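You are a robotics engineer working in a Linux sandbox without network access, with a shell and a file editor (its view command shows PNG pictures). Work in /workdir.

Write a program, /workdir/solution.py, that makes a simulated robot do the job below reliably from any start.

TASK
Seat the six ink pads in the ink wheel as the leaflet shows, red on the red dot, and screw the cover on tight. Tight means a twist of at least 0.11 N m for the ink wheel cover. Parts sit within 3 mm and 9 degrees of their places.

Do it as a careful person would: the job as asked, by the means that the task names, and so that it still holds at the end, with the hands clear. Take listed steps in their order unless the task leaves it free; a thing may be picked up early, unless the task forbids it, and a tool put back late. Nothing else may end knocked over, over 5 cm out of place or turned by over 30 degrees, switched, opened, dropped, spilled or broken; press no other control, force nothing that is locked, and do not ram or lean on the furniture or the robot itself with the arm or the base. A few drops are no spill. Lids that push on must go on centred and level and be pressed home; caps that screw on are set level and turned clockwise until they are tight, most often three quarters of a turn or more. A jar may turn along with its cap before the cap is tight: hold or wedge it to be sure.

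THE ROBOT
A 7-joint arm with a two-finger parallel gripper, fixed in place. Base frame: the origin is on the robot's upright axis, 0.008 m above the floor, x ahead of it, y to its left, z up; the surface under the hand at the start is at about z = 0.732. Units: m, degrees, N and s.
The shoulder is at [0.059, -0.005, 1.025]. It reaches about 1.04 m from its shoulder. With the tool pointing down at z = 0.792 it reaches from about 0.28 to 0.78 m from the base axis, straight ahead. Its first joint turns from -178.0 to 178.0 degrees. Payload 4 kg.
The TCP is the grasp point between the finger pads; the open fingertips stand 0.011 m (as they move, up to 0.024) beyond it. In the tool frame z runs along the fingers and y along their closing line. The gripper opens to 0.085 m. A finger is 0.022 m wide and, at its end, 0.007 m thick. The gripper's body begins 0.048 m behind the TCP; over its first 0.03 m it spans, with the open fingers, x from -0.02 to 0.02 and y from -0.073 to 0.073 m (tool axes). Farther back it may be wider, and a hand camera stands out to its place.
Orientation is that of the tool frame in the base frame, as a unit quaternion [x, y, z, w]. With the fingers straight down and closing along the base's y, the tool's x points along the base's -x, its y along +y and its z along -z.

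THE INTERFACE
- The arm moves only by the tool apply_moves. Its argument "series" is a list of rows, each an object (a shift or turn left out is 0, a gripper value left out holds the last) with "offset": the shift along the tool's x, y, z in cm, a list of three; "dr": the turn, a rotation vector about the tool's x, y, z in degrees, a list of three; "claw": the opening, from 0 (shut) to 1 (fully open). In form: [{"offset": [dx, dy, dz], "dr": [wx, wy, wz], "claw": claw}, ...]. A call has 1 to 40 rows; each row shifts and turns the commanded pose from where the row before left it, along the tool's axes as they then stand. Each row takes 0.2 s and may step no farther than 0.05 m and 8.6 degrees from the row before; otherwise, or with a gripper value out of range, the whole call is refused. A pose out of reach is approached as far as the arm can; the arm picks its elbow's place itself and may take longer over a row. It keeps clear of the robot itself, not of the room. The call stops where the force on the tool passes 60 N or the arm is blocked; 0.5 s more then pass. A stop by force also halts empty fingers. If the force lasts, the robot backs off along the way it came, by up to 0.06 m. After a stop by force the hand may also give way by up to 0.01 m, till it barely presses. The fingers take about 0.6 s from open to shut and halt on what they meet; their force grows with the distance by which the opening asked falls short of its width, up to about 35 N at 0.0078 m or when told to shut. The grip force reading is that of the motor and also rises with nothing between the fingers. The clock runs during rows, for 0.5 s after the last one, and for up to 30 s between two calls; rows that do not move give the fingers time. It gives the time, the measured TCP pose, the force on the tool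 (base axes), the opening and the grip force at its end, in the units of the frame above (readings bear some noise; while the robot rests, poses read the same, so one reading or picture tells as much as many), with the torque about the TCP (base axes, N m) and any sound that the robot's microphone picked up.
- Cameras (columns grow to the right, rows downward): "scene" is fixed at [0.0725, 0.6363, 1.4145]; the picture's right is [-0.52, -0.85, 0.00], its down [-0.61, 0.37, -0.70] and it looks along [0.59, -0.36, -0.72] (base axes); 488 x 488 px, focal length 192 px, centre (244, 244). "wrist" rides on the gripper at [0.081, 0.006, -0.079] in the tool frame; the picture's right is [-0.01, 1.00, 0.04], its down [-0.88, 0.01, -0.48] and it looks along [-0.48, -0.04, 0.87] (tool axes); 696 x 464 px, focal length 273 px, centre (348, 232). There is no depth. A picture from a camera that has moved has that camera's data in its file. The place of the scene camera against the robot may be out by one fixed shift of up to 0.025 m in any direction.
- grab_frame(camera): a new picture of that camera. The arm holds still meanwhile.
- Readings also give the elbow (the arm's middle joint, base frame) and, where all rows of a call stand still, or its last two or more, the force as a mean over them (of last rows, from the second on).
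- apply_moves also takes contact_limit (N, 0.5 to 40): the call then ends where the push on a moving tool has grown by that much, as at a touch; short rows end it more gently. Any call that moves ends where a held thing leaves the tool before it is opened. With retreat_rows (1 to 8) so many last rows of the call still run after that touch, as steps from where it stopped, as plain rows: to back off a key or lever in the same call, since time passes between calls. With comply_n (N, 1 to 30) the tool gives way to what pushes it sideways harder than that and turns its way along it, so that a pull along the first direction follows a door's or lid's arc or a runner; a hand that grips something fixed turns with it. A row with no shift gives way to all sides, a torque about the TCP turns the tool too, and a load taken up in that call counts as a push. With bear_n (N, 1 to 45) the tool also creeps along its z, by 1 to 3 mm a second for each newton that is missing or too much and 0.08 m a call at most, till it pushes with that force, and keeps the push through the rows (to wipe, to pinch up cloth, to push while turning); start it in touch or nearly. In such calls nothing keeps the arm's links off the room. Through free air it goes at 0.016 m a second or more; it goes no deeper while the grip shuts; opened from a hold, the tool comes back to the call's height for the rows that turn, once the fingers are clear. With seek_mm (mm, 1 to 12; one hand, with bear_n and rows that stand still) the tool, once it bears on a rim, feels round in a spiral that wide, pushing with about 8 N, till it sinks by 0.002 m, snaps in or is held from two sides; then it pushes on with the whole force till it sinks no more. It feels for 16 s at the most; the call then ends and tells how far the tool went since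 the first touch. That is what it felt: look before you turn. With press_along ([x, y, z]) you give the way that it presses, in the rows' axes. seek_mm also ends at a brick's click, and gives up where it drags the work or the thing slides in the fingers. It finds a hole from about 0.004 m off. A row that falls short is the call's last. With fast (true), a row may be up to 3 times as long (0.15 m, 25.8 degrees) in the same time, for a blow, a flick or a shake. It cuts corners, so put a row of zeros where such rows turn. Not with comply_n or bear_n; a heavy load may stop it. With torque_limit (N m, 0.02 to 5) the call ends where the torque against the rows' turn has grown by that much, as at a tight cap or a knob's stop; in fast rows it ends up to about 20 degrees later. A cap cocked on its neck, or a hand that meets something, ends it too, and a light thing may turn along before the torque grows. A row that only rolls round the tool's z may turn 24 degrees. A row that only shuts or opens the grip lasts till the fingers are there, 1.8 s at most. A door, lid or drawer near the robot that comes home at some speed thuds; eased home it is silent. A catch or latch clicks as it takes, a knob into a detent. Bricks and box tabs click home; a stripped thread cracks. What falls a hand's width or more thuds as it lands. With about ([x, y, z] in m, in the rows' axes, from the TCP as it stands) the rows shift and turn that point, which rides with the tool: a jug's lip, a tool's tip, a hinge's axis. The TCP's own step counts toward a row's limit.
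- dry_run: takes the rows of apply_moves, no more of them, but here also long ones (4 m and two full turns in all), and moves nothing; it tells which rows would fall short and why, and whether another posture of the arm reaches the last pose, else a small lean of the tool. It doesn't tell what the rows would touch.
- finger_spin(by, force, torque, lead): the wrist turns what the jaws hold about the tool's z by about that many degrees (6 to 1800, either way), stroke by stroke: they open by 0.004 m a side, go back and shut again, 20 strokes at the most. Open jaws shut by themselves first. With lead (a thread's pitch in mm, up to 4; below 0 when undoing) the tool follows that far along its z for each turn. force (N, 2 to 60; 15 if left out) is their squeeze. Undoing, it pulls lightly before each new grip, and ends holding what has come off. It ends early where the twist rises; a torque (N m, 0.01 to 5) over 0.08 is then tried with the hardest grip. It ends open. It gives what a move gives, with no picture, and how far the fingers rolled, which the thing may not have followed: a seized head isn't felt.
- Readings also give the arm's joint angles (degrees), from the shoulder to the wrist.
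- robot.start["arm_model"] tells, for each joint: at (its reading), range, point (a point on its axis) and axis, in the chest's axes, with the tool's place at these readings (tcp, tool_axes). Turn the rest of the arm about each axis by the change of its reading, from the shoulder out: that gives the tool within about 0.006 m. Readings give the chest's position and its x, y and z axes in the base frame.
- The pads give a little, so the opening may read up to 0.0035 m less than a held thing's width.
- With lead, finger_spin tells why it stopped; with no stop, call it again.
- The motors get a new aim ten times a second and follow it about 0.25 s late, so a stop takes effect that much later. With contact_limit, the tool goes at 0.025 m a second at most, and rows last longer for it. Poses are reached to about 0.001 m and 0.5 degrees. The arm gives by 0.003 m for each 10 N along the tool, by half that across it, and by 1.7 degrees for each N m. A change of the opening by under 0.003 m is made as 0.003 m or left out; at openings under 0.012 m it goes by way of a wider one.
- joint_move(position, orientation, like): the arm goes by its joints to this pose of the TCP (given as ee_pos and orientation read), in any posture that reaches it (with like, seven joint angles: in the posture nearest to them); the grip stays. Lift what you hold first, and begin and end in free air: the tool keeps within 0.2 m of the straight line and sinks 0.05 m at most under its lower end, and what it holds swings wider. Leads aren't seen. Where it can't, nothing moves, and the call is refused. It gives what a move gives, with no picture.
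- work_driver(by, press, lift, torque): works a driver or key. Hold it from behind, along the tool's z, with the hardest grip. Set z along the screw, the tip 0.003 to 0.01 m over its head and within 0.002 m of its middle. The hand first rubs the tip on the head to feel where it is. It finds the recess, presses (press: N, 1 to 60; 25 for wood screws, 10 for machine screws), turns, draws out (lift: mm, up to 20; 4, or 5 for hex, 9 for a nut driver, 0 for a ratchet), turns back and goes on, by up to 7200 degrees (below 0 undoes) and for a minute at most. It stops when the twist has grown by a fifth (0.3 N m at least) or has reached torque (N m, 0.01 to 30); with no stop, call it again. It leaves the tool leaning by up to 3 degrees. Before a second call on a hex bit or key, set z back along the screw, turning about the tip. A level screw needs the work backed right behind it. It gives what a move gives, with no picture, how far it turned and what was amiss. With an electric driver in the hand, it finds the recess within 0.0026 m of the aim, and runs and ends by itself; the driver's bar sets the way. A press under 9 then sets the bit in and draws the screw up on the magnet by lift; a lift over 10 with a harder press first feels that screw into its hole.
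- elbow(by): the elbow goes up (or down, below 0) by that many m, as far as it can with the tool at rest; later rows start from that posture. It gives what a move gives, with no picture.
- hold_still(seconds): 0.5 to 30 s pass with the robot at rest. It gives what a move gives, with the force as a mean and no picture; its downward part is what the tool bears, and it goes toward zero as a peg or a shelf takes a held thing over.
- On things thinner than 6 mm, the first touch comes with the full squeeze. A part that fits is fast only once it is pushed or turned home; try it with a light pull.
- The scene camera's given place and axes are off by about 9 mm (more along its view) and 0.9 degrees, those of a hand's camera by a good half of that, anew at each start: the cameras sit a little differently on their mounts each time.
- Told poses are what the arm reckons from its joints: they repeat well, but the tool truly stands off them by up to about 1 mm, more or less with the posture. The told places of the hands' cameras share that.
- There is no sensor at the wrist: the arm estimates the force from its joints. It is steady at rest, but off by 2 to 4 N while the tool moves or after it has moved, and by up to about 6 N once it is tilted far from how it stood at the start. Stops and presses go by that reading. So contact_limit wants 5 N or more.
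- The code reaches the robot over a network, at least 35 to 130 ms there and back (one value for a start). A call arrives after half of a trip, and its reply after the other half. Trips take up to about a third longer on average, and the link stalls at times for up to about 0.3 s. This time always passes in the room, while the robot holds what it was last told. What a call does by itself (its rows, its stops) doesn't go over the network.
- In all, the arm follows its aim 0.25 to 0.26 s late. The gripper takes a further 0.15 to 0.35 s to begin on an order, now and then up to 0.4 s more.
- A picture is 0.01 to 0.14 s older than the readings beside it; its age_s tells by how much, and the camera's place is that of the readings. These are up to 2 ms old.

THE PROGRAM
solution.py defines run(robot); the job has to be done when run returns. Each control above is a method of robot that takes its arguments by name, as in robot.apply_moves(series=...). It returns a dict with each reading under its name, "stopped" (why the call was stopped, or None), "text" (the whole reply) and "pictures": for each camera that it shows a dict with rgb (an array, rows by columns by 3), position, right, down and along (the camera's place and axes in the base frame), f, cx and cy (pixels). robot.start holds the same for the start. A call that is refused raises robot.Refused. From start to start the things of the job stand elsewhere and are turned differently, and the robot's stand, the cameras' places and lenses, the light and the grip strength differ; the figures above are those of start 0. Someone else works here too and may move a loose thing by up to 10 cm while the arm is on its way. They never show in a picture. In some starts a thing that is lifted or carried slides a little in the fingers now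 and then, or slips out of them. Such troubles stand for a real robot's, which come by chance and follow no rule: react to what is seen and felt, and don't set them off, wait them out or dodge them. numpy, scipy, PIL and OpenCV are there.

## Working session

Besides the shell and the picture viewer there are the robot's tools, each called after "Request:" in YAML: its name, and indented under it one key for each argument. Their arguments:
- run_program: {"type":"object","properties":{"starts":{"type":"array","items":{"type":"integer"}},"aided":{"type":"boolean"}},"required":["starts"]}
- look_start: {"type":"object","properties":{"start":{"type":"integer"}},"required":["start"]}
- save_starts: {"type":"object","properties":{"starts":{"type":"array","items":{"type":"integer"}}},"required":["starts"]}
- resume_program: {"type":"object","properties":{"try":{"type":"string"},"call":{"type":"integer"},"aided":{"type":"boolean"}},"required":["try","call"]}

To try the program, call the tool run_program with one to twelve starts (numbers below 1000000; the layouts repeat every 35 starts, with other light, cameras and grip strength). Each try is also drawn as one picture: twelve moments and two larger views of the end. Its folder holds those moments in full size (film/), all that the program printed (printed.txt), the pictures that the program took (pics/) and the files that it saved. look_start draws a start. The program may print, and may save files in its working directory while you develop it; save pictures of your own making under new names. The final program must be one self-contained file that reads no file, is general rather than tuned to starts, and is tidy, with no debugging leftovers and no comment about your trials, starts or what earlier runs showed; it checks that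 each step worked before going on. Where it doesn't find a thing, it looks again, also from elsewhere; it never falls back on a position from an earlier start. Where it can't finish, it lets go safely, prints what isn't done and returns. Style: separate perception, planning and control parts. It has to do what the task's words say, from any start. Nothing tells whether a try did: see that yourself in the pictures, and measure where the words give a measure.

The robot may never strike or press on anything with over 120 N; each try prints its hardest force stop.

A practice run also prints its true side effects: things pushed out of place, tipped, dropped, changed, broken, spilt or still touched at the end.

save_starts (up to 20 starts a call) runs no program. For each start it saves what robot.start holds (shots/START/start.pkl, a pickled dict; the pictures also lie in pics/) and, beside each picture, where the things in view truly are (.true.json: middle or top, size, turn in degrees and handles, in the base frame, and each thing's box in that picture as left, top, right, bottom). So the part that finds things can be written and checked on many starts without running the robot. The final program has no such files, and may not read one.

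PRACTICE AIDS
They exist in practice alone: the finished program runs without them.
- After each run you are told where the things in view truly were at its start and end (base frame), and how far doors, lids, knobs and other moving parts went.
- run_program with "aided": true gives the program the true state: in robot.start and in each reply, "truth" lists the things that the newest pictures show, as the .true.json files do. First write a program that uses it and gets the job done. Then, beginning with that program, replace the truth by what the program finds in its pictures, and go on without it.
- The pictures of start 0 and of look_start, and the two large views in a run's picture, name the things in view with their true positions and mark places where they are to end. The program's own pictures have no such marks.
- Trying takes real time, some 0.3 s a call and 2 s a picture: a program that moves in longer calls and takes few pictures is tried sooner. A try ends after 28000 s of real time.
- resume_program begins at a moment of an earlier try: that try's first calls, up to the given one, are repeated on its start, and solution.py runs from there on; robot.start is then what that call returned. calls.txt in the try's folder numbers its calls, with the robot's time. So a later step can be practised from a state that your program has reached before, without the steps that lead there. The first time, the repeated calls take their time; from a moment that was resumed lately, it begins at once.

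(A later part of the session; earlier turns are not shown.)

```bash
cd /workdir && cat src/6_kinematics.py src/7_planning.py
```

```text
# =====================================================================================
# Planning
# =====================================================================================

FINGERS_DOWN = np.diag([-1.0, 1.0, -1.0])


def hand_pose(point, heading, lean=(0.0, 0.0, 0.0)):
    """Fingers down with the camera looking toward the heading, then leant by a rotation vector."""
    return Pose(point, rotation(lean) @ rotation(UP * heading) @ FINGERS_DOWN)


def heading_and_lean(pose):
    lean = swing(-UP, pose.R[:, 2])
    return bearing(-(rotation(-lean) @ pose.R)[:, 0]), lean


class Kinematics:
    """The arm with its elbow up, in the upright plane through shoulder and wrist."""

    def __init__(self, start):
        model = start["arm_model"]
        chest = Pose(start["chest position"], np.array(start["chest axes"]).T)
        self.model = list(zip(chest.apply(model["point"]), model["axis"] @ chest.R.T, model["at"]))
        turret, shoulder, elbow, wrist = (self.model[k][0] for k in (0, 1, 3, 5))
        self.shoulder = at_height(turret, shoulder[2])
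        self.upper = np.linalg.norm(elbow - shoulder)
        self.fore = np.linalg.norm(wrist - elbow)
        self.hand = np.linalg.norm(chest.apply(model["tcp"]) - wrist)

    def axes(self, angles):
        """Each joint as (point, axis) at these readings."""
        move, joints = Pose(), []
        for (point, axis, at), angle in zip(self.model, angles):
            joints.append((move.apply(point), move.R @ axis))
            move = move @ turn_about(point, axis * (angle - at))
        return joints

    def azimuth(self, point):
        return bearing(point - self.shoulder)

    def heading(self, point, roll):
        """The heading that the last joint gives at this roll, with the fingers down."""
        return self.azimuth(point) + 180.0 + roll

    def roll(self, pose):
        return wrap(heading_and_lean(pose)[0] - self.heading(pose.p, 0.0))

    def to_wrist(self, pose):
        return pose.p - self.hand * pose.R[:, 2] - self.shoulder

    def spare_reach(self, pose):
        return self.upper + self.fore - 0.015 - np.linalg.norm(self.to_wrist(pose))

    def joints(self, pose):
        arm = self.to_wrist(pose)
        cosine = (arm @ arm - self.upper ** 2 - self.fore ** 2) / (2 * self.upper * self.fore)
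        bend = np.arccos(np.clip(cosine, -1.0, 1.0))
        raised = np.arctan2(self.fore * np.sin(bend), self.upper + self.fore * np.cos(bend))
        turn, pitch, bend = bearing(arm), angle_between(arm, UP) - np.degrees(raised), np.degrees(bend)
        wrist = (rotation(UP * turn) @ rotation((0.0, pitch + bend, 0.0))).T @ pose.R
        return np.array([turn, pitch, 0.0, bend, -bearing(wrist[:, 2]), angle_between(wrist[:, 2], UP),
                         bearing(wrist[2])])

    def comfortable(self, pose):
        """Whether the pose keeps every joint well off its limits and singular places."""
        q = self.joints(pose)
        return self.spare_reach(pose) >= 0 and q[3] < 140 and 12 < q[5] < 110 and abs(q[4]) < 150 and abs(q[6]) < 163

    def within_reach(self, pose, pivot):
        """The pose, leant about the pivot toward the arm as far as the reach demands."""
        axis = direction(self.azimuth(pivot) - 90.0)
        for lean in range(0, 60):
            leant = turn_about(pivot, axis * lean) @ pose
            if self.spare_reach(leant) >= 0:
                break
        return leant

    def path(self, start, goal, step):
        """Poses on the straight way to the goal; the roll never crosses the last joint's stop."""
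        (_, lean0), (_, lean1) = heading_and_lean(start), heading_and_lean(goal)
        roll0, roll1 = self.roll(start), self.roll(goal)

        def between(t):
            point = start.p + t * (goal.p - start.p)
            return hand_pose(point, self.heading(point, roll0 + t * (roll1 - roll0)), lean0 + t * (lean1 - lean0))

        count = max(1, int(np.ceil(np.linalg.norm(goal.p - start.p) / step)), int(abs(roll1 - roll0) / 90) + 1)
        while True:
            poses = [between(t) for t in np.linspace(0.0, 1.0, count + 1)]
            turn = max(np.linalg.norm(rotation_vector(a.R.T @ b.R)) for a, b in zip(poses, poses[1:]))
            if turn <= 8.0:
                return poses[1:]
            count = int(np.ceil(count * turn / 7.9))


# ---- the scene ----------------------------------------------------------------------

COVER = "cover"


def called(name):
    return "the cover" if name == COVER else f"the {name} pad"


@dataclass
class Scene:
    """What is known of the table. Each pad goes by its ink's name."""
    wheel: Wheel = None
    stands: Stands = None
    order: tuple = None
    tints: dict = None
    poses: dict = field(default_factory=dict)
    held: str = None
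    clutter: np.ndarray = field(default_factory=lambda: np.zeros((0, 3)))
    misgrips: list = field(default_factory=list)    # tool poses at which a grip has failed

    def solid(self, name):
        return (knob_solid if name == COVER else pad_solid)(self.wheel.scale)

    def likeness(self, name, view):
        return darkness(view.rgb) if name == COVER else inkiness(view.rgb, self.tints[name])

    def middle(self, name):
        return self.poses[name].apply(self.wheel.scale * (KNOB_MIDDLE if name == COVER else PAD_MIDDLE))

    def seat(self, ink):
        return self.wheel.seat(self.order.index(ink))

    def is_seated(self, ink):
        miss = self.seat(ink).inverse() @ self.poses[ink]
        return (np.linalg.norm(miss.apply(PAD_MIDDLE) - PAD_MIDDLE) < 0.0022
                and np.linalg.norm(rotation_vector(miss.R)) < 7.0)

    def is_covered(self):
        return level_distance(self.poses[COVER].p, self.wheel.centre) < 1.9 * self.wheel.radius

    def cover_gap(self):
        """How far the cover is from being screwed down; infinite if it isn't level on the stud."""
        cover, centre = self.poses[COVER], self.wheel.centre
        on_stud = level_distance(self.middle(COVER), centre) < 0.003 and cover.tilt < 7.0
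        return cover.p[2] - centre[2] if on_stud else np.inf

    def move_wheel(self, wheel):
        """Take the wheel's new pose; the seated pads ride along."""
        for ink in list(filter(self.is_seated, self.order)):
            self.poses[ink] = wheel.frame @ self.wheel.frame.inverse() @ self.poses[ink]
        self.wheel = wheel

    def obstacles(self, without=None):
        """Points on all that stands on the table, but for one pad or the cover."""
        if self.wheel is None:
            return self.clutter
        scale = self.wheel.scale
        disc = np.vstack([circle(WHEEL_RADIUS * share, int(120 * share)) for share in (1.0, 0.8, 0.6, 0.4)])
        stud = prism(circle(0.006, 8), [(1.0, 0.012), (1.0, 0.022), (0.5, STUD_HEIGHT)])
        corners = pad_outline()
        edge = np.vstack([corners + k / 3 * (np.roll(corners, 1, axis=0) - corners) for k in range(3)])
        pad = prism(edge, [(1.0, 0.0), (1.0, 0.008), (1.0, PAD_BODY), (0.88, PAD_HEIGHT)])
        cover = np.vstack([disc + COVER_HEIGHT * UP, knob_solid(1.0)])
        parts = [self.clutter, self.wheel.frame.apply(scale * np.vstack([disc, stud]))]
        parts += [pose.apply(scale * (cover if name == COVER else pad))
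                  for name, pose in self.poses.items() if name != without]
        if self.stands:
            parts.append(self.stands.points - 0.008 * self.stands.frame.R[:, 0])
        return np.vstack(parts)


@lru_cache(maxsize=None)
def hand_faces(opening_mm):
    """The bounding planes of each convex part of the hand."""
    solids = finger_solids(opening_mm / 1000) + body_solids()
    return [np.unique(ConvexHull(solid).equations.round(6), axis=0) for solid in solids]


def clearance(pose, opening, obstacles):
    """The least distance from the hand to the obstacle points, up to 0.03."""
    points = pose.local(obstacles)
    points = points[(abs(points - (0.016, 0.0, -0.16)) < (0.13, 0.11, 0.22)).all(axis=1)]
    return min((faces[:, :3] @ points.T + faces[:, 3:]).max(axis=0).min(initial=0.03)
               for faces in hand_faces(round(1000 * opening)))


# ---- grips --------------------------------------------------------------------------

def way_up(pose):
    """The steepest way in which the fingers can slide off what stands between them."""
    return unit(UP - pose.R[2, 1] * pose.R[:, 1])


@dataclass
class Grip:
    """A way to hold a thing: the tool's pose in the thing's frame before and after the fingers shut.

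    The two differ where the fingers come in askew and set the thing straight as they shut.
    """
    reach: Pose
    hold: Pose
    width: float
    cost: float

    @property
    def opening(self):
        return self.width + 0.010

    def moved(self, frame):
        return replace(self, reach=frame @ self.reach, hold=frame @ self.hold)


def make_grip(heading, pitch, askew, width, tips_z, cost):
    """A grip across the z axis, pitched about the closing line, with the fingers' lowest edge at tips_z."""
    contact = Pose((-0.005 * np.clip(pitch / 20, -1, 1), 0.0, tip_reach(width) - 0.004)).inverse()
    turned = hand_pose((0.0, 0.0, 0.0), heading).nudged((0, 0, 0, 0, pitch, 0))
    turned = turned.shifted(UP * (tips_z - lowest(turned @ contact, finger_solids(width))))
    return Grip(turned.nudged((0, 0, 0, askew, 0, 0)) @ contact, turned @ contact, width,
                cost + abs(pitch) / 20 + abs(askew) / 4)


@lru_cache(maxsize=None)
def pad_grips(scale):
    """Grips on two parallel faces are best; those on a long side or end to end serve at need."""
    ways = ([(heading, PAD_WIDTH, 0.0, 0.0) for heading in (15, -15, 165, -165)]
            + [(heading, 2 * PAD_RADIUS, 0.0, 1.5) for heading in (35, -35, 145, -145)]
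            + [(heading, PAD_RADIUS + PAD_TIP, (PAD_RADIUS - PAD_TIP) / 2, 4.0) for heading in (90, -90)])
    tips_z = scale * POCKET_WALL + 0.0018
    return [make_grip(heading, pitch, askew, scale * width, tips_z, cost).moved(Pose((scale * x, 0.0, 0.0)))
            for heading, width, x, cost in ways for pitch in range(-50, 51, 5) for askew in (0, -6, 6, -12, 12)]


def end_grips(scale, side):
    """Shallow grips across the top and the bottom of a pad that lies on the side with this bearing."""
    lying = Pose(scale * PAD_MIDDLE) @ pad_lean(side, 90.0).inverse()
    return [make_grip(side + heading, pitch, askew, scale * PAD_HEIGHT, 0.003, 0.0).moved(lying)
            for heading in (90, -90) for pitch in range(-40, 41, 10) for askew in (0, -10, 10)]


@lru_cache(maxsize=None)
def knob_grips(scale):
    return [make_grip(heading, pitch, 0, scale * KNOB_WIDTH, scale * COVER_HEIGHT + 0.005, 0.0)
            for heading in range(15, 360, 30) for pitch in range(-45, 46, 5)]


# ---- poses and paths ----------------------------------------------------------------

@dataclass
class Transfer:
    """A way to take a thing from where it is to a target pose."""
    cost: float = np.inf
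    grip: Grip = None
    target: Pose = None


class Planner:
    """Chooses poses and paths that the arm can take without touching anything."""

    def __init__(self, kinematics, scene):
        self.kinematics, self.scene = kinematics, scene

    def vantage(self, place, roll, height, ahead, aside=0.0, tilt=0.0, lean=0.0):
        """A pose that looks at a place; tilted sideways and leant toward the arm about that place."""
        heading, azimuth = self.kinematics.heading(place, roll), self.kinematics.azimuth(place)
        pose = hand_pose(UP * height + ahead * direction(heading) + aside * direction(heading + 90.0), heading)
        turn = rotation(tilt * direction(azimuth) + lean * direction(azimuth - 90.0))
        return self.kinematics.within_reach(Pose(place, turn) @ pose, place)

    def usable(self, poses, opening):
        obstacles = self.scene.obstacles()
        return [pose for pose in poses
                if self.kinematics.comfortable(pose) and clearance(pose, opening, obstacles) > 0.01]

    def overview(self, turn):
        """Poses high over the table round the wheel; each turn brings others."""
        shoulder, centre = self.kinematics.shoulder, self.scene.wheel.centre
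        rounds = [[(18, 0.04, 90), (14, 0.08, 130), (0, 0.06, 150), (-22, 0.08, 150), (-30, 0.10, 90), (-15, 0.20, 45)],
                  [(-40, 0.12, 140), (-20, 0.04, 100), (-25, 0.22, 60), (-5, 0.10, 0), (15, 0.20, -45),
                   (25, 0.06, -100), (5, 0.04, -140), (-15, 0.08, -150)]]
        poses = []
        for swung, nearer, roll in rounds[turn % 2]:
            outward = direction(self.kinematics.azimuth(centre) + swung * (1 + 0.2 * (turn // 2 % 3)))
            place = at_height(shoulder + (level_distance(centre, shoulder) - nearer) * outward, centre[2])
            poses.append(self.vantage(place, roll, 0.2, 0.04))
        return self.usable(poses, 0.0)

    def close_ups(self, place, opening, start):
        """Three poses that show a place from near and from sides as different as there is room for."""
        height = max(0.075, self.scene.wheel.mat_z + 0.09 - place[2])
        poses = self.usable([self.vantage(place, roll, height, ahead, lean=lean) for roll in range(-150, 151, 30)
                             for ahead, lean in ((-0.035, 0), (0.02, 0), (0.03, 20), (0.03, -15))], opening)
        if len(poses) < 3:
            return poses
        sights = unit(np.array([pose.apply(CAMERA_IN_TOOL) for pose in poses]) - place)
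        triples = np.array(list(itertools.combinations(range(len(poses)), 3)))
        a, b, c = sights[triples.T]
        leans = np.array([angle_between(pose.R[:, 2], -UP) for pose in poses])
        merit = abs(np.cross(b - a, c - a)[:, 2]) - 0.004 * leans[triples].sum(axis=1)
        chosen = [poses[k] for k in triples[merit.argmax()]]
        first, last = (abs(self.kinematics.roll(pose) - self.kinematics.roll(start)) for pose in chosen[::2])
        return chosen if first < last else chosen[::-1]

    def route(self, start, goal, opening, step):
        """A path between two poses in free air, which backs off the stands and rises as it has to."""
        obstacles = self.scene.obstacles(without=self.scene.held)
        away = 0.4 * UP - self.scene.stands.frame.R[:, 0] if self.scene.stands else UP
        wanted = min(0.008, clearance(start, opening, obstacles), clearance(goal, opening, obstacles)) - 0.001
        routes = []
        for detour in (0.0, 0.04, 0.08, 0.12, 0.17):
            stops = [start, start.shifted(detour * away), goal.shifted(detour * away), goal] if detour else [start, goal]
            poses = [pose for a, b in zip(stops, stops[1:]) for pose in self.kinematics.path(a, b, step)]
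            room = min(clearance(pose, opening, obstacles) for pose in poses)
            if room >= wanted:
                return poses
            routes.append((room, poses))
        return max(routes, key=lambda route: route[0])[1]

    def strain(self, pose, opening, obstacles):
        """What it costs to come down to this pose; infinite where it can't be done."""
        wheel = self.scene.wheel
        if (lowest(pose, body_solids()) < wheel.mat_z + 0.012
                or lowest(pose, finger_solids(opening)) < wheel.table_z + 0.002
                or not all(map(self.kinematics.comfortable, (pose, pose.shifted(0.06 * UP))))):
            return np.inf
        room = min(clearance(stop, opening, obstacles) for stop in (pose, pose.shifted(0.015 * way_up(pose))))
        failures = sum(np.linalg.norm(pose.p - other.p) < 0.01 and np.linalg.norm(pose.R - other.R) < 0.4
                       for other in self.scene.misgrips)
        return ((max(0.0, 0.006 - room) / 0.003) ** 2 + 3.0 * failures
                + max(0.0, abs(self.kinematics.roll(pose)) - 130) / 30)

    def transfer(self, name, grips, targets):
        """The cheapest way to take a thing to one of the targets with one of the grips."""
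        source, obstacles = self.scene.poses[name], self.scene.obstacles(without=name)
        best = Transfer()
        for grip in sorted(grips, key=lambda grip: grip.cost):
            if grip.cost >= best.cost:
                break
            cost = grip.cost + self.strain(source @ grip.reach, grip.opening, obstacles)
            for target in targets:
                if cost >= best.cost:
                    break
                total = cost + self.strain(target @ grip.hold, grip.opening, obstacles)
                if total < best.cost:
                    best = Transfer(total, grip, target)
        return best

    def to_seat(self, ink):
        return self.transfer(ink, pad_grips(self.scene.wheel.scale), [self.scene.seat(ink)])

    def to_stud(self):
        wheel = self.scene.wheel
        targets = [upright(wheel.centre + THREAD_DEPTH * UP, yaw) for yaw in range(0, 360, 30)]
        return self.transfer(COVER, knob_grips(wheel.scale), targets)

    def to_bare_mat(self, name, places):
        grips = (knob_grips if name == COVER else pad_grips)(self.scene.wheel.scale)
        return self.transfer(name, grips, [upright(place, yaw) for place in places for yaw in range(0, 360, 30)])

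    def to_topple(self, ink, places):
        """Lean a tumbled pad so far, on one of the places, that it falls from its top to its side or from there upright."""
        pose, scale = self.scene.poses[ink], self.scene.wheel.scale
        if pose.tilt > 135:
            grips = [grip.moved(pad_flip(scale)) for grip in pad_grips(scale)]
            lean = pad_lean(0.0, 72.0) @ pad_flip(scale)
        else:
            side = bearing(-pose.R[2])
            grips, lean = end_grips(scale, side), pad_lean(side, 45.0)
        lean = lean.shifted(-lowest(lean, [pad_solid(scale)]) * UP)
        return self.transfer(ink, grips, [upright(place, yaw) @ lean for place in places for yaw in range(0, 360, 30)])

    def knob_hold(self, roll):
        """The upright grip, nearest to this roll, on the knob of the cover on the stud, and the tool's pose."""
        cover, wheel = self.scene.poses[COVER], self.scene.wheel
        cover = upright(at_height(wheel.centre, cover.p[2]), cover.yaw)
        grip = min((grip for grip in knob_grips(wheel.scale) if grip.cost == 0),
                   key=lambda grip: abs(self.kinematics.roll(cover @ grip.hold) - roll))
        return grip, cover @ grip.hold
```

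```bash
cd /workdir && sed -n 1,300p src/8_arm.py
```

```text
# =====================================================================================
# Control
# =====================================================================================

class Failure(Exception):
    """The job can't go on."""


class Setback(Exception):
    """A step went wrong, but can be tried again."""


class Arm:
    """Moves the hand to poses and keeps track of the pose that it was last told."""

    def __init__(self, robot):
        self.robot = robot
        self.kinematics = Kinematics(robot.start)
        self.reading = robot.start
        self.calibration = Calibration()
        self.aim = self.pose

    @property
    def posture(self):
        tool = Pose(self.reading["ee_pos"], Rotation.from_quat(self.reading["orientation"]).as_matrix())
        return Posture(tool, self.opening, self.kinematics.axes(self.reading["joint angles"]))

    @property
    def pose(self):
        return self.calibration.tool(self.posture)

    @property
    def opening(self):
        return self.reading["width"]

    @property
    def twist(self):
        """The torque against a clockwise turn, seen from above."""
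        return self.reading["wrist_torque"][2]

    def look(self):
        picture = self.robot.grab_frame(camera="wrist")["pictures"]["wrist"]
        return View(picture, self.posture, self.calibration)

    def look_at_room(self):
        return View(self.robot.grab_frame(camera="scene")["pictures"]["scene"])

    def order(self, control, **arguments):
        try:
            self.reading = control(**arguments)
        except self.robot.Refused as refusal:
            self.aim = self.pose
            raise Setback(f"a move was refused ({refusal})") from refusal

    def follow(self, poses, rest=0, **limits):
        """Go through the poses and rest for some rows; False if the arm was stopped on the way."""
        poses = list(poses) + [poses[-1]] * rest
        for first in range(0, len(poses), 40):
            rows = []
            for pose in poses[first:first + 40]:
                step = self.aim.inverse() @ pose
                rows.append({"offset": np.round(100 * step.p, 5).tolist(),
                             "dr": np.round(rotation_vector(step.R), 4).tolist()})
                self.aim = pose
            self.order(self.robot.apply_moves, series=rows, **limits)
            if self.reading["stopped"] or np.linalg.norm(self.pose.p - self.aim.p) > 0.01:
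                self.aim = self.pose
                return False
        return True

    def glide(self, poses, rest, **limits):
        """Follow poses in free air, where a gap between the hand and the aim shows that the aim has drifted."""
        arrived = self.follow(poses, rest, **limits)
        drift = self.aim.inverse() @ self.pose
        self.aim = self.aim @ Pose(0.7 * drift.p, rotation(0.3 * rotation_vector(drift.R)))
        return arrived

    def go(self, poses, rest):
        if not self.glide(poses, rest):
            raise Setback(self.reading["stopped"] or "the arm fell short")

    def move(self, goal, step=0.01, rest=1):
        self.go(self.kinematics.path(self.aim, goal, step), rest)

    def feel(self, goal, force, step=0.0015):
        """Creep toward the goal; True if the hand met something."""
        return not self.glide(self.kinematics.path(self.aim, goal, step), 1, contact_limit=force)

    def swing_to(self, goal):
        """Go to a pose in free air by the joints, ending with the elbow up."""
        self.order(self.robot.joint_move, position=goal.p.tolist(),
                   orientation=Rotation.from_matrix(goal.R).as_quat().tolist(),
                   like=self.kinematics.joints(goal).tolist())
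        self.aim = self.pose if self.reading["stopped"] else goal

    def unwind(self):
        """Raise the elbow where it has sunk, and swing back high up where the arm has run into its stops."""
        if abs(self.reading["joint angles"][2]) > 55:
            self.order(self.robot.elbow, by=0.3)
            self.aim = self.pose
        joints = np.abs(self.reading["joint angles"])
        if joints[2] > 75 or joints[6] > 172:
            point = self.aim.p + 0.2 * UP - 0.1 * direction(self.kinematics.azimuth(self.aim.p))
            self.glide(self.kinematics.path(self.aim, Pose(point, self.aim.R), 0.02), rest=1)
            self.swing_to(hand_pose(point, self.kinematics.heading(point, 0.0)))

    def grip(self, opening):
        self.order(self.robot.apply_moves, series=[{"claw": min(1.0, float(opening) / MAX_OPENING)}])


class Worker:
    """The arm, with what it takes to get about over the table."""

    FREE_HEIGHT = 0.072     # of the fingertips over the mat, to pass over all that lies there

    def __init__(self, arm, scene):
        self.arm, self.scene = arm, scene
        self.kinematics = arm.kinematics
        self.planner = Planner(arm.kinematics, scene)

    def travel(self, goal, step=0.035, rest=1):
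        self.arm.go(self.planner.route(self.arm.aim, goal, self.arm.opening, step), rest)

    def above(self, pose, opening):
        """The pose, drawn up till the fingers are clear of all that lies on the table."""
        lift = self.scene.wheel.mat_z + self.FREE_HEIGHT - lowest(pose, finger_solids(opening))
        return pose.shifted(max(lift, 0.0) * way_up(pose) / way_up(pose)[2])

    def rise(self):
        self.arm.move(self.above(self.arm.aim, self.arm.opening), rest=2)


class Scout(Worker):
    """Takes the hand's camera round and keeps the scene up to date."""

    LOOKING_OPENING = 0.065
    # Roll, height, ahead, aside and tilt of the views that pin down the camera and the wheel.
    HIGH_VIEWS = [(135, 0.22, 0.0, -0.1), (45, 0.22, 0.06, 0.06), (-45, 0.22, 0.03, 0.1), (-135, 0.22, -0.05)]
    LOW_VIEWS = [(-120, 0.1, 0.03, 0.07), (-60, 0.12, 0.03, 0.0, -20), (0, 0.1, 0.04, -0.05),
                 (60, 0.12, 0.03, 0.0, 20), (120, 0.1, 0.03, -0.07)]

    def __init__(self, arm, scene):
        super().__init__(arm, scene)
        self.overview = []
        self.turns = itertools.count()

    def look_from(self, pose):
        self.arm.unwind()
        self.travel(pose, rest=2)
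        return self.arm.look()

    def seek_wheel(self):
        """Turn to where the wheel seems to be, or else all round, till the hand's camera has it."""
        z = TABLE_HINT + MAT_HEIGHT + PLATE_HEIGHT + 0.006
        hints = spot_wheel(self.arm.look_at_room(), z) + spot_wheel(self.arm.look(), z)
        hints.sort(key=lambda hint: -hint[0])
        for azimuth in [self.kinematics.azimuth(place) for _, place in hints] + [0, -50, -100, 50, 100]:
            point = at_height(self.kinematics.shoulder + 0.45 * direction(azimuth), z + 0.3)
            self.arm.swing_to(hand_pose(point, self.kinematics.heading(point, 120)))
            view = self.arm.look()
            for _, place in spot_wheel(view, z):
                rim = find_rim(view, place, WHEEL_RADIUS, 0.022)
                if rim and find_dot(view, rim) is not None:
                    return rim.centre
        raise Setback("the ink wheel was not found")

    def sight_wheel(self, centre, views):
        sightings = []
        for settings in views:
            view = self.look_from(self.planner.vantage(centre, *settings))
            self.overview.append(view)
            for guess in [centre] + [place for _, place in spot_wheel(view, centre[2])]:
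                rim = find_rim(view, guess, WHEEL_RADIUS, 0.022)
                dot = rim and find_dot(view, rim)
                if dot is not None and level_distance(rim.centre, centre) < 0.05:
                    sightings.append((view, rim, view.project(dot)))
                    break
        if len(sightings) < 3:
            raise Setback("the wheel is not where it was")
        return sightings

    def touch_plate(self, wheel):
        """The arm's posture at a light touch of the plate in the nearest pocket."""
        spot = min((wheel.seat(slot).p for slot in range(1, 6)), key=np.linalg.norm)
        floor = hand_pose(spot + tip_reach(0.0) * UP, self.kinematics.heading(spot, 120))
        self.travel(floor.shifted(0.06 * UP))
        self.arm.feel(floor.shifted(0.01 * UP), force=10, step=0.005)
        touched = self.arm.feel(floor.shifted(-0.008 * UP), force=5)
        posture, z = self.arm.posture, self.arm.pose.p[2] - tip_reach(0.0)
        self.arm.move(floor.shifted(0.09 * UP), step=0.02)
        if not touched or abs(z - wheel.centre[2]) > 0.004:
            raise Setback("the wheel's plate is not where it was seen")
        return posture

    def measure_wheel(self):
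        """Calibrate the arm and its camera on the wheel, and the wheel by the camera and a touch."""
        def solve(touch=None):
            calibration, wheel, misfit = calibrate(sightings, touch)
            if misfit > 1.6:
                raise Setback("the views of the wheel disagree")
            self.arm.calibration = calibration
            return wheel

        self.arm.grip(0.0)
        self.overview = []
        sightings = self.sight_wheel(self.seek_wheel(), self.HIGH_VIEWS)
        sightings += self.sight_wheel(solve().centre, self.LOW_VIEWS)
        self.scene.wheel = solve(self.touch_plate(solve()))
        for view in self.overview:
            view.correct(self.arm.calibration)

    def look_over(self):
        self.arm.grip(0.0)
        return [self.look_from(pose) for pose in self.planner.overview(next(self.turns))]

    def look_closely(self, place):
        self.arm.grip(self.LOOKING_OPENING)
        return [self.look_from(pose) for pose in self.planner.close_ups(place, self.LOOKING_OPENING, self.arm.aim)]

    def identify(self, name, views, place, half, rises=(0.0, 0.014, 0.028)):
        """Fits, by name, of the cover or else of all pads round a place, at these heights over the mat."""
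        scene, wheel = self.scene, self.scene.wheel
        z = wheel.mat_z + wheel.scale * (0.036 if name == COVER else 0.009)
        charts = [Chart(at_height(place, z + rise), half, 0.003 if half > 0.2 else 0.002) for rise in rises]
        if name == COVER:
            fit = find_cover(views, charts, wheel, scene.stands)
            return {COVER: fit} if fit else {}
        pads = find_pads(views, charts, wheel, scene.stands)
        scene.tints = scene.tints or learn_inks(pads)
        fits = name_pads(pads, scene.tints) if scene.tints else {}
        support = fits[name].support if name in fits else 0.0
        if scene.tints and support < 0.8:
            fallen = find_fallen_pad(views, charts, wheel, scene.stands, scene.tints[name])
            if fallen and fallen.support > support + 0.04:
                fits[name] = fallen
        return fits

    def take_stock(self):
        """Read the leaflet and find its stand, the six pads and the cover."""
        scene, earlier = self.scene, list(self.overview)
        scene.stands = find_stands(self.overview, scene.wheel)
        for _ in range(5):
            views = self.look_over()
            self.overview += views
            scene.stands = find_stands(self.overview, scene.wheel)
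            readings = Counter(filter(None, map(read_leaflet, self.overview)))
            if readings and max(readings.values()) >= max(2, 0.7 * sum(readings.values())):
                scene.order = max(readings, key=readings.get)
            for name in ("red", COVER) if scene.stands else ():
                for found, fit in self.identify(name, earlier + views, scene.wheel.centre, 0.55, (0.0,)).items():
                    scene.poses[found] = fit.pose
            if scene.order and len(scene.poses) == len(HUES) + 1:
                return
            earlier = views
        raise Failure("not all parts were found" if scene.order else "the leaflet could not be read")

    def update(self, name, views, place, half):
        """Note where these views show a thing, and any others that are plain to see; False if they don't."""
        fits = self.identify(name, views, place, half) if views else {}
        for found, fit in fits.items():
            if found == name or fit.support > 0.82:
                self.scene.poses[found] = fit.pose
        return name in fits

    def search(self, name):
        """Look over the whole table for a thing that isn't where it was."""
        earlier, centre = [], self.scene.wheel.centre
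        for _ in range(4):
            views = self.look_over()
            if self.update(name, views, centre, 0.6) or (earlier and self.update(name, earlier + views, centre, 0.6)):
                return
            earlier = views
        raise Failure(f"{called(name)} is nowhere to be seen")

    def is_there(self, name, views, within):
        """Whether the views show the thing within this distance of where the scene has it."""
        scene = self.scene
        sightings = [(view, scene.likeness(name, view)) for view in views]
        fit = settle(scene.solid(name), scene.poses[name], sightings, (3, 2, 1), SLIDING)
        return fit.support > 0.48 and np.linalg.norm(fit.pose.p - scene.poses[name].p) < within

    def locate(self, name):
        """Find a thing's exact pose, and what stands round it, from close by."""
        scene = self.scene
        for _ in range(5):
            place = scene.middle(name)
            views = self.look_closely(place)
            if not self.update(name, views, place, 0.15):
                self.search(name)
            elif level_distance(scene.middle(name), place) < 0.02 and self.is_there(name, views[-1:], 0.002):
                if name != COVER:
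                    scene.poses[name] = ink_end_up(scene.poses[name], views, scene.wheel.scale)
                pads = [pose for other, pose in scene.poses.items() if other != COVER]
                scene.clutter = find_clutter(self.overview + views, place, scene.wheel, pads)
                return
        raise Setback(f"{called(name)} could not be made out")

    def follow_wheel(self, view):
        """Follow a small shift of the wheel by this view; False if it doesn't show the wheel there."""
        wheel = refind_wheel(view, self.scene.wheel, 0.008)
```

```bash
cd /workdir && sed -n 300,530p src/8_arm.py; cat src/9_job.py
```

```text
        wheel = refind_wheel(view, self.scene.wheel, 0.008)
        if wheel is None or level_distance(wheel.centre, self.scene.wheel.centre) > 0.01:
            return False
        self.scene.move_wheel(wheel)
        return True

    def find_wheel_again(self):
        """Look down on the open wheel, wherever it has gone."""
        scene, known = self.scene, self.scene.wheel
        self.arm.grip(0.0)
        poses = [self.planner.vantage(known.centre, roll, height, 0.04)
                 for height in (0.14, 0.22) for roll in (0, 70, -70)]
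        for view in map(self.look_from, self.planner.usable(poses, 0.0)):
            for place in [known.centre] + [place for _, place in spot_wheel(view, known.centre[2])]:
                wheel = refind_wheel(view, replace(known, centre=place), 0.015)
                if wheel and view.shows(view.project([wheel.seat(slot).p for slot in range(6)])).all():
                    scene.move_wheel(turned_to_red(view, wheel, scene.tints["red"]))
                    return
        raise Setback("the wheel could not be made out")

    def sees_seated(self, ink, views):
        """Whether the views show this ink's pad in its pocket."""
        self.scene.poses[ink] = self.scene.seat(ink)
        return self.is_there(ink, views, 0.0022)

    def unseated_inks(self):
        """The inks whose pockets lack their pads; those that should be in are looked at afresh."""
        seated = list(filter(self.scene.is_seated, self.scene.order))
        if seated:
            self.find_wheel_again()
            views = self.look_closely(self.scene.wheel.centre + 0.03 * UP)
            seated = [ink for ink in seated if self.sees_seated(ink, views)]
        return [ink for ink in self.scene.order if ink not in seated]

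    def bare_places(self, name):
        """Places on the mat with room for this thing."""
        spots = find_bare_mat(self.look_over(), self.scene.wheel, self.scene.obstacles(without=name))
        needed = 0.8 * self.scene.wheel.radius if name == COVER else 0.035
        return [place for room, place in spots
                if room > needed and level_distance(place, self.scene.wheel.centre) > 1.3 * needed + self.scene.wheel.radius]


class Hand(Worker):
    """Picks things up, carries them, sets them down and turns the cover's knob."""

    STROKE = 180.0          # of each turn of the knob
    PRESS = 0.002           # aiming this much lower holds the wheel down on its mat

    def __init__(self, arm, scene, scout):
        super().__init__(arm, scene)
        self.scout = scout
        self.grip = None
        self.source = None
        self.wheel_is_sure = False

    def shut(self, name, opening=0.0):
        self.arm.grip(opening)
        if abs(self.arm.opening - self.grip.width) > 0.004:
            raise Setback(f"the fingers missed {called(name)}")

    def reach(self, goal):
        self.arm.feel(goal, force=9, step=0.003)
        if np.linalg.norm(self.arm.pose.p - goal.p) > 0.003:
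            raise Setback("the fingers met something")

    def pick(self, name, grip):
        arm, scene = self.arm, self.scene
        if grip is None:
            raise Setback(f"there is no way to take {called(name)}")
        self.source = scene.poses[name]
        goal = self.source @ grip.reach
        self.travel(self.above(goal, grip.opening))
        arm.grip(grip.opening)
        arm.move(goal.shifted(0.035 * way_up(goal)), rest=2)
        if not self.scout.is_there(name, [arm.look()], 0.002):
            raise Setback(f"{called(name)} is not where it was")
        scene.misgrips.append(goal)
        self.reach(goal)
        scene.held = name
        self.grip = replace(grip, hold=grip.hold @ Pose(goal.local(arm.pose.p) * (1, 0, 1)))
        self.shut(name)
        self.check_hold(arm.look(), resting=True)
        scene.misgrips.pop()

    def check_hold(self, view, resting=False):
        """See how the thing sits between the fingers now."""
        scene, name = self.scene, self.scene.held
        expected = view.tool @ self.grip.hold.inverse()
        fit = fit_held(view, scene.likeness(name, view), scene.solid(name), expected, resting)
        if self.arm.opening < self.grip.width - 0.004:
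            raise Setback(f"{called(name)} is slipping out")
        if fit.support > 0.45:
            self.grip = replace(self.grip, hold=fit.pose.inverse() @ view.tool)

    def carry(self, target):
        """Lift what is held and bring it over the target, high enough to clear the stud and the knob."""
        def raised(thing):
            bottom = thing.p[2] if self.scene.held == COVER else lowest(thing, [self.scene.solid(self.scene.held)])
            return thing.shifted((self.scene.wheel.mat_z + 0.059 - bottom) * UP) @ self.grip.hold

        self.arm.move(raised(self.arm.aim @ self.grip.hold.inverse()), rest=0)
        self.travel(raised(target), step=0.025, rest=2)

    def lower(self, target):
        """Lower what is held, with stops that steer it true, till it bears; how far it is still up."""
        arm, goal = self.arm, target @ self.grip.hold
        for height in (0.022, 0.012):
            arm.feel(goal.shifted(height * UP), force=10, step=0.004)
        arm.feel(goal.shifted(-0.008 * UP), force=7)
        if arm.opening < self.grip.width - 0.004:
            raise Setback(f"{called(self.scene.held)} has slipped out")
        return arm.pose.p[2] - goal.p[2]

    def release(self):
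        """Open the fingers just enough and draw them off."""
        scene = self.scene
        if scene.held:
            pose = self.arm.pose @ self.grip.hold.inverse()
            scene.poses[scene.held] = pose.at_height(min(pose.p[2], scene.wheel.centre[2] + THREAD_DEPTH))
            scene.held = None
        if 0.015 < self.arm.opening < 0.05:
            self.arm.grip(self.arm.opening + 0.010)
        self.rise()

    def set_down(self, target):
        self.carry(target)
        self.lower(target)
        self.release()

    def let_go(self):
        """Put back whatever is still held, and lift the hand clear."""
        if self.scene.held:
            self.arm.grip(0.0)
            shift = (self.arm.pose @ self.grip.hold.inverse()).p - self.source.p
            if self.arm.opening > 0.015 and np.linalg.norm(shift) > 0.006:
                self.set_down(self.source)
        self.release()

    def set_aside(self, name, transfer):
        self.pick(name, transfer.grip)
        self.set_down(transfer.target)

    def put_on_wheel(self, name, transfer):
        """Take a pad to its pocket or the cover to the stud, and let go once it has sunk in."""
        scene, on_wheel = self.scene, self.scene.wheel.frame.inverse() @ transfer.target
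        self.pick(name, transfer.grip)
        self.carry(transfer.target)
        for shift in ((0, 0), (1.4, 0), (-1.4, 0), (0, 1.4), (0, -1.4)):
            view = self.arm.look()
            self.check_hold(view)
            if not self.scout.follow_wheel(view) and not self.wheel_is_sure:
                self.let_go()
                self.scout.find_wheel_again()
                self.wheel_is_sure = True
                raise Setback("the wheel was not seen in its place")
            target = scene.wheel.frame @ on_wheel
            heading = upright((0, 0, 0), (target @ self.grip.hold).yaw)
            if self.lower(target.shifted(heading.apply((*shift, 0)) / 1000)) < 0.0045:
                self.wheel_is_sure = False
                return self.release()
            self.arm.move(self.arm.aim.shifted(0.02 * UP), rest=2)
        raise Setback(f"{called(name)} does not go in")

    def straddle_knob(self, roll):
        """Bring the open fingers down round the knob of the cover on the stud."""
        self.grip, start = self.planner.knob_hold(roll)
        self.travel(self.above(start, self.grip.opening))
        self.arm.grip(self.grip.opening)
        self.reach(start)

    def ease_off(self):
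        """Open the fingers and return the twist that goes with that.

        The twist's reading wanders as the arm moves, so only this change is trusted.
        """
        twist = self.arm.twist
        self.arm.grip(self.grip.opening)
        return twist - self.arm.twist

    def stroke(self, degrees):
        """Turn the knob clockwise by so much, with a grip that slips before the wheel does; True if it resists."""
        arm, scene = self.arm, self.scene
        self.grip, start = self.planner.knob_hold(degrees / 2)
        arm.move(start)
        self.shut(COVER, self.grip.width - 0.003)
        helix = [start.nudged((0, 0, 1000 * (self.PRESS + THREAD_PITCH * angle / 360), 0, 0, angle))
                 for angle in np.linspace(0.0, degrees, 40)]
        stopped = not arm.follow(helix, torque_limit=0.25)
        turned = self.kinematics.roll(start) - self.kinematics.roll(arm.pose)
        cover = scene.poses[COVER].nudged((0, 0, -1000 * THREAD_PITCH * turned / 360, 0, 0, -turned))
        scene.poses[COVER] = cover.at_height(max(cover.p[2], scene.wheel.centre[2]))
        return self.ease_off() > TIGHT_TWIST or stopped

    def pull_tight(self):
        """Turn on degree by degree with the hardest grip; True if the twist gets well past tight."""
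        arm, slack = self.arm, self.arm.twist
        self.shut(COVER)
        arm.follow([arm.aim.shifted(-self.PRESS * UP)], rest=1)
        for _ in range(8):
            arm.follow([arm.aim.nudged((0, 0, 0, 0, 0, 1.0))], rest=1)
            if arm.twist - slack > 3 * TIGHT_TWIST:
                break
        return self.ease_off() > 2 * TIGHT_TWIST

    def screw_down(self):
        """Turn the cover clockwise, stroke by stroke; True once it has twice proved tight."""
        self.straddle_knob(self.STROKE / 2)
        proofs = 0
        for _ in range(18):
            proofs += self.stroke(self.STROKE) and self.pull_tight()
            if proofs == 2:
                break
        self.rise()
        return proofs == 2

    def unscrew(self):
        """Back off a cover that has jammed near the top of its thread."""
        self.straddle_knob(-self.STROKE / 2)
        for _ in range(4):
            self.stroke(-self.STROKE)
        self.rise()


# =====================================================================================
# The job
# =====================================================================================

class Job:
    """The steps in their order. Each one returns True once it has seen that its aim is met."""

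    AWKWARD = 8.0       # a transfer that costs more may be better done with a stop on the mat

    def __init__(self, robot):
        self.arm, self.scene = Arm(robot), Scene()
        self.planner = Planner(self.arm.kinematics, self.scene)
        self.scout = Scout(self.arm, self.scene)
        self.hand = Hand(self.arm, self.scene, self.scout)

    def attempt(self, aim, tries, step, *arguments):
        """Repeat a step till its aim is met; False if the tries run out."""
        for _ in range(tries):
            try:
                if step(*arguments):
                    return True
            except Setback as setback:
                print(f"Trying again to {aim}: {setback}.")
                self.stand_clear()
        return False

    def persist(self, aim, tries, step):
        if not self.attempt(aim, tries, step):
            raise Failure(f"could not {aim}")

    def stand_clear(self):
        for _ in range(3 if self.scene.wheel else 0):
            with suppress(Setback):
                return self.hand.let_go()

    def survey(self):
        if self.scene.wheel is None:
            self.scout.measure_wheel()
        self.scout.take_stock()
        return True

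    def seat_pad(self, ink):
        self.scout.locate(ink)
        if self.scene.is_seated(ink):
            return True
        if self.scene.poses[ink].tilt > 50:
            self.hand.set_aside(ink, self.planner.to_topple(ink, self.scout.bare_places(ink)[:4]))
            return False
        direct = self.planner.to_seat(ink)
        if direct.cost > self.AWKWARD:
            aside = self.planner.to_bare_mat(ink, self.scout.bare_places(ink))
            if aside.cost < direct.cost - 2.0:
                self.hand.set_aside(ink, aside)
                return False
        self.hand.put_on_wheel(ink, direct)
        view = self.arm.look()
        self.scout.follow_wheel(view)
        return self.scout.sees_seated(ink, [view])

    def fill_wheel(self):
        inks = self.scout.unseated_inks()
        for ink in inks:
            if not self.attempt(f"seat {called(ink)}", 4, self.seat_pad, ink):
                break
        return not inks

    def take_cover_off(self):
        self.hand.set_aside(COVER, self.planner.to_bare_mat(COVER, self.scout.bare_places(COVER)))

    def set_cover_on(self):
        if self.scene.is_covered():
            self.scout.locate(COVER)
            if self.scene.cover_gap() < THREAD_DEPTH + 0.003:
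                return True
            if self.scene.is_covered():
                self.take_cover_off()
        self.persist("fill the wheel", 5, self.fill_wheel)
        self.scout.locate(COVER)
        self.hand.put_on_wheel(COVER, self.planner.to_stud())
        return False

    def close_wheel(self):
        scene = self.scene
        self.persist("set the cover on", 8, self.set_cover_on)
        tight = self.hand.screw_down()
        self.scout.locate(COVER)
        scene.move_wheel(replace(scene.wheel, centre=at_height(scene.middle(COVER), scene.wheel.centre[2])))
        if scene.cover_gap() < 0.7 * THREAD_DEPTH:
            return tight
        self.hand.unscrew()
        self.scout.locate(COVER)
        self.take_cover_off()
        return False

    def undone(self):
        """In words, what is left of the job."""
        scene = self.scene
        inks = [ink for ink in HUES if not (scene.order and ink in scene.poses and scene.is_seated(ink))]
        return ", ".join([f"seating {called(ink)}" for ink in inks] + ["screwing the cover on tight"])


def run(robot):
    job = Job(robot)
    try:
        job.persist("find the wheel and its parts", 5, job.survey)
        job.persist("screw the cover on tight", 3, job.close_wheel)
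        print(f"Done: clockwise from the red dot sit {', '.join(job.scene.order)}, and the cover is tight.")
    except Failure as failure:
        print(f"Stopped: {failure}. Not done: {job.undone()}.")
    finally:
        job.stand_clear()
```

```bash
cd /workdir && cat build.sh dev/rec.py dev/trace.py dev/tumble.py dev/faults2.py; cat brief.py vs.py
```

```text
#!/bin/bash
# usage: build.sh [dev wrapper files...]
cd /workdir; cat src/[0-9]*.py > sol.py; cat sol.py "$@" > solution.py

# ---- dev wrapper ----
import pickle as _pk, time as _time
class _Rec:
    def __init__(s,robot):
        s._r=robot; s.start=robot.start; s.Refused=robot.Refused; s.last=robot.start; s.n=0; s.k=0; s.log=open('moves.txt','w'); s.truth=robot.start.get('truth',[]); s.tag=''; s.tz=[]
    def __getattr__(s,name):
        f=getattr(s._r,name)
        def call(**k):
            import sys
            r=f(**k); s.n+=1
            fr=sys._getframe(1);st=[]
            while fr and fr.f_code.co_name!='run': st.append(fr.f_code.co_name);fr=fr.f_back
            st='<'.join(st)
            if name=='grab_frame':
                s.truth=r.get('truth',[])
                pic=dict(list(r['pictures'].values())[0]); pic['rgb']=cv2.imencode('.png',np.asarray(pic['rgb']))[1]
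                _pk.dump({'pic':pic,'cam':k['camera'],'reading':{a:b for a,b in s.last.items() if a not in('pictures','truth')},'truth':r.get('truth'),'call':s.n,'stack':st,'tag':s.tag},open(f'v{s.k:03d}.pkl','wb'))
                print(s.n,'PIC',s.k,st,file=s.log,flush=True); s.k+=1
            else:
                s.last=r;s.tz.append(r['wrist_torque'][2])
                extra=[l for l in r['text'].split('\n') if not l.startswith(('t:','ee_pos','orient','force','mean force','wrist_t','width','finger_f','joint','elbow','chest'))]
                print(s.n,name[:6],{a:(len(b) if a=='series' else b) for a,b in k.items() if a not in('position','orientation','like')},'t',r['t'],r['ee_pos'],'F',r['force'],'Tz',r['wrist_torque'][2],'w',r['width'],'q',[int(round(q)) for q in r['joint angles']],' '.join(e[:90] for e in extra),'STOPPED' if r['stopped'] else '',st,file=s.log,flush=True)
            return r
        return call
_run=run
def run(robot):
    import traceback,sys
    np.set_printoptions(precision=2,suppress=True,linewidth=200)
    R=_Rec(robot);G=globals();LOG=open('log.txt','w')
    def log(*a): print(R.n,'v%d'%(R.k-1),*a,file=LOG,flush=True)
    _p=print
    G['print']=lambda *a,**k:(_p(*a,**k),None if 'file' in k else log('>>',*a))
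    def hook(cls,name,post,pre=None):
        f=G[name] if cls is None else getattr(cls,name)
        def g(*a,**k):
            if pre: pre(*a,**k)
            r=f(*a,**k)
            try: post(r,*a,**k)
            except Exception: log('HOOK',name,traceback.format_exc()[-200:])
            return r
        if cls is None: G[name]=g
        else: setattr(cls,name,g)
    def rel(a,b):
        d=a.inverse()@b;return np.r_[1000*d.p,rotation_vector(d.R)].round(1)
    def dump(s):
        sc=s.scene;w=sc.wheel;c=s.arm.calibration
        return ((c.mount_error,c.gains,c.joint_errors),w.centre,w.yaw,w.scale)
    def truth(sc,name):
        p=sc.poses[name].apply(sc.wheel.scale*np.array((0,0,.0233) if name==COVER else (-.0055,0,.01)))
        T=[t for t in R.truth or [] if t['name']==('ink wheel cover' if name==COVER else 'petal ink pad')]
        if not T: return ''
        t=min(T,key=lambda t:level_distance(t['centre'],p));return 'ERR %s yaw %.0f true tilt %d'%((1000*(p-t['centre'])).round(1),wrap(sc.poses[name].yaw-t['yaw']-90) if name!=COVER else t['yaw'],t['tilt'])
    hook(Scout,'measure_wheel',lambda r,s:(_pk.dump(dump(s),open('cal.pkl','wb')),log('wheel',(1000*s.scene.wheel.centre).round(1),'%.1f %.3f'%(s.scene.wheel.yaw,s.scene.wheel.scale))))
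    hook(None,'calibrate',lambda r,*a:log('cal %.2f'%r[2],np.round(r[0].joint_errors,2),(1000*r[1].centre).round(1)))
    hook(Scout,'take_stock',lambda r,s:(_pk.dump((s.scene.order,s.scene.tints),open('stock.pkl','wb')),log('stock',s.scene.order,[int(np.angle(t,deg=True)) for t in s.scene.tints.values()])))
    hook(Scout,'locate',lambda r,s,n:log('locate',n,(1000*(s.scene.poses[n].p-s.scene.wheel.mat_z*UP)).round(1),'tilt %.0f'%s.scene.poses[n].tilt,truth(s.scene,n)),lambda s,n:setattr(R,'tag',n))
    hook(Scout,'search',lambda r,s,n:log('SEARCH',n))
    last={}
    hook(None,'settle',lambda r,solid,guess,*a,**k:last.update(fit=r,guess=guess))
    hook(Scout,'is_there',lambda r,s,n,v,*a,**k:log(' there' if r else ' NOT THERE',n,'%.2f'%last['fit'].support,rel(last['guess'],last['fit'].pose)))
    hook(None,'refind_wheel',lambda r,v,w,s:log(' rim',r and ((1000*(r.centre-w.centre))[:2].round(1),round(float(r.yaw-w.yaw),1))))
    def held(r,view,l,solid,pose,*a):
        piv=Pose(pose.apply(solid.mean(0)),view.tool.R);log('  held','%.2f'%r.support,rel(piv,r.pose@pose.inverse()@piv),'w %.1f'%(1000*view.posture.opening))
        _pk.dump((pose.p,pose.R,r.pose.p,r.pose.R),open('held%03d.pkl'%(R.k-1),'wb'))
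    hook(None,'fit_held',held)
    hook(Planner,'transfer',lambda r,s,n,g,t:log(' plan',n,'%.1f'%r.cost,r.grip and 'head %.0f pitch %.0f cost %.1f roll %.0f->%.0f'%(heading_and_lean(r.grip.hold)[0],angle_between(r.grip.hold.R[:,2],-UP),r.grip.cost,s.kinematics.roll(s.scene.poses[n]@r.grip.reach),s.kinematics.roll(r.target@r.grip.hold))))
    hook(Hand,'pull_tight',lambda r,s:log('TIGHT' if r else 'not tight',R.tz[-6:]))
    hook(Scout,'find_wheel_again',lambda r,s:log('again',(1000*s.scene.wheel.centre).round(1),'%.1f'%s.scene.wheel.yaw))
    hook(Hand,'lower',lambda r,s,t,*a,**k:log(' lower gap %.1f'%(1000*r),rel(t@s.grip.hold,s.arm.pose),s.arm.reading['force']))
    try: _run(R)
    except Exception: G['print']('CRASH',traceback.format_exc()[-700:])
    R.tag='end'
    R.grab_frame(camera='wrist');R.grab_frame(camera='scene')
def _tumble(job,ink,angle,height,places=None):
    sc,h,pl=job.scene,job.hand,job.planner
    job.scout.locate(ink)
    src=sc.poses[ink];solid=sc.solid(ink);best=Transfer()
    for head in (15,-15,165,-165,35,-35,145,-145):
        grips=[g for g in pad_grips(sc.wheel.scale) if abs(wrap(heading_and_lean(g.hold)[0]-head))<1 and abs(g.reach.R[2,1])<.01 and angle_between(g.hold.R[:,2],-UP)>24]
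        T=[]
        for sg in (1,-1):
            for yaw in range(0,360,30):
                t=Pose(src.p,rotation(UP*yaw)@rotation(sg*angle*direction(head+90)))
                T.append(t.shifted(UP*(max(src.p[2],sc.wheel.mat_z)+height-lowest(t,[solid]))))
        tr=pl.transfer(ink,grips,T)
        if tr.cost<best.cost: best=tr
    if best.cost>9: return None
    h.pick(ink,best.grip);h.carry(best.target)
    job.arm.feel(best.target@h.grip.hold,force=10,step=.004)
    job.arm.grip(.05);sc.held=None;h.rise()
    sc.poses[ink]=src
    return src.p
def _faults():
    done={}
    sp=Job.seat_pad
    def seat_pad(s,ink):
        if ink not in done and sum(done.values())<3:
            done[ink]=0
            done[ink]=_tumble(s,ink,*[(90,.004),(100,.015),(90,.004)][s.scene.order.index(ink)%3]) is not None
        return sp(s,ink)
    Job.seat_pad=seat_pad
    def close(s): s.persist("fill the wheel", 5, s.fill_wheel);return True
    Job.close_wheel=close
_faults()
import sys,re,glob
from data import runs
for R in runs(sys.argv[1]):
    L=open(R+'/log.txt').read().split('\n');M=open(R+'/moves.txt').read().split('\n')
    gaps=[l.split()[4] for l in L if 'lower gap' in l];costs=[l.split()[4] for l in L if ' plan ' in l]
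    held=[float(l.split()[3]) for l in L if '  held' in l];th=[float(l.split()[4]) for l in L if ' there' in l and '>>' not in l]
    print(R[5:],'gaps',*gaps,'| costs',*costs,'| min held',min(held,default=0),'there',min(th,default=0),'elbow',sum(' elbow ' in m for m in M))
    for l in L:
        if re.search('NOT THERE|SEARCH|TIGHT|not tight|rim None|HOOK|>> (?!Done)|UPEND',l): print('    ',l[:170])
    if not any('>> Done' in l for l in L): print('    ***** NOT DONE')
import sys
from data import *
ims=[]
for a in sys.argv[1:]:
    R,ks=a.split(':')
    for k in ks.split(','):
        v=load(f'runs/{R}/v{int(k):03d}.pkl');im=cv2.resize(v.raw,None,fx=.62,fy=.62,interpolation=cv2.INTER_AREA);cv2.putText(im,k,(5,18),0,.6,(255,0,255),2);ims.append(im)
sheet(ims,3,'t.png')
```

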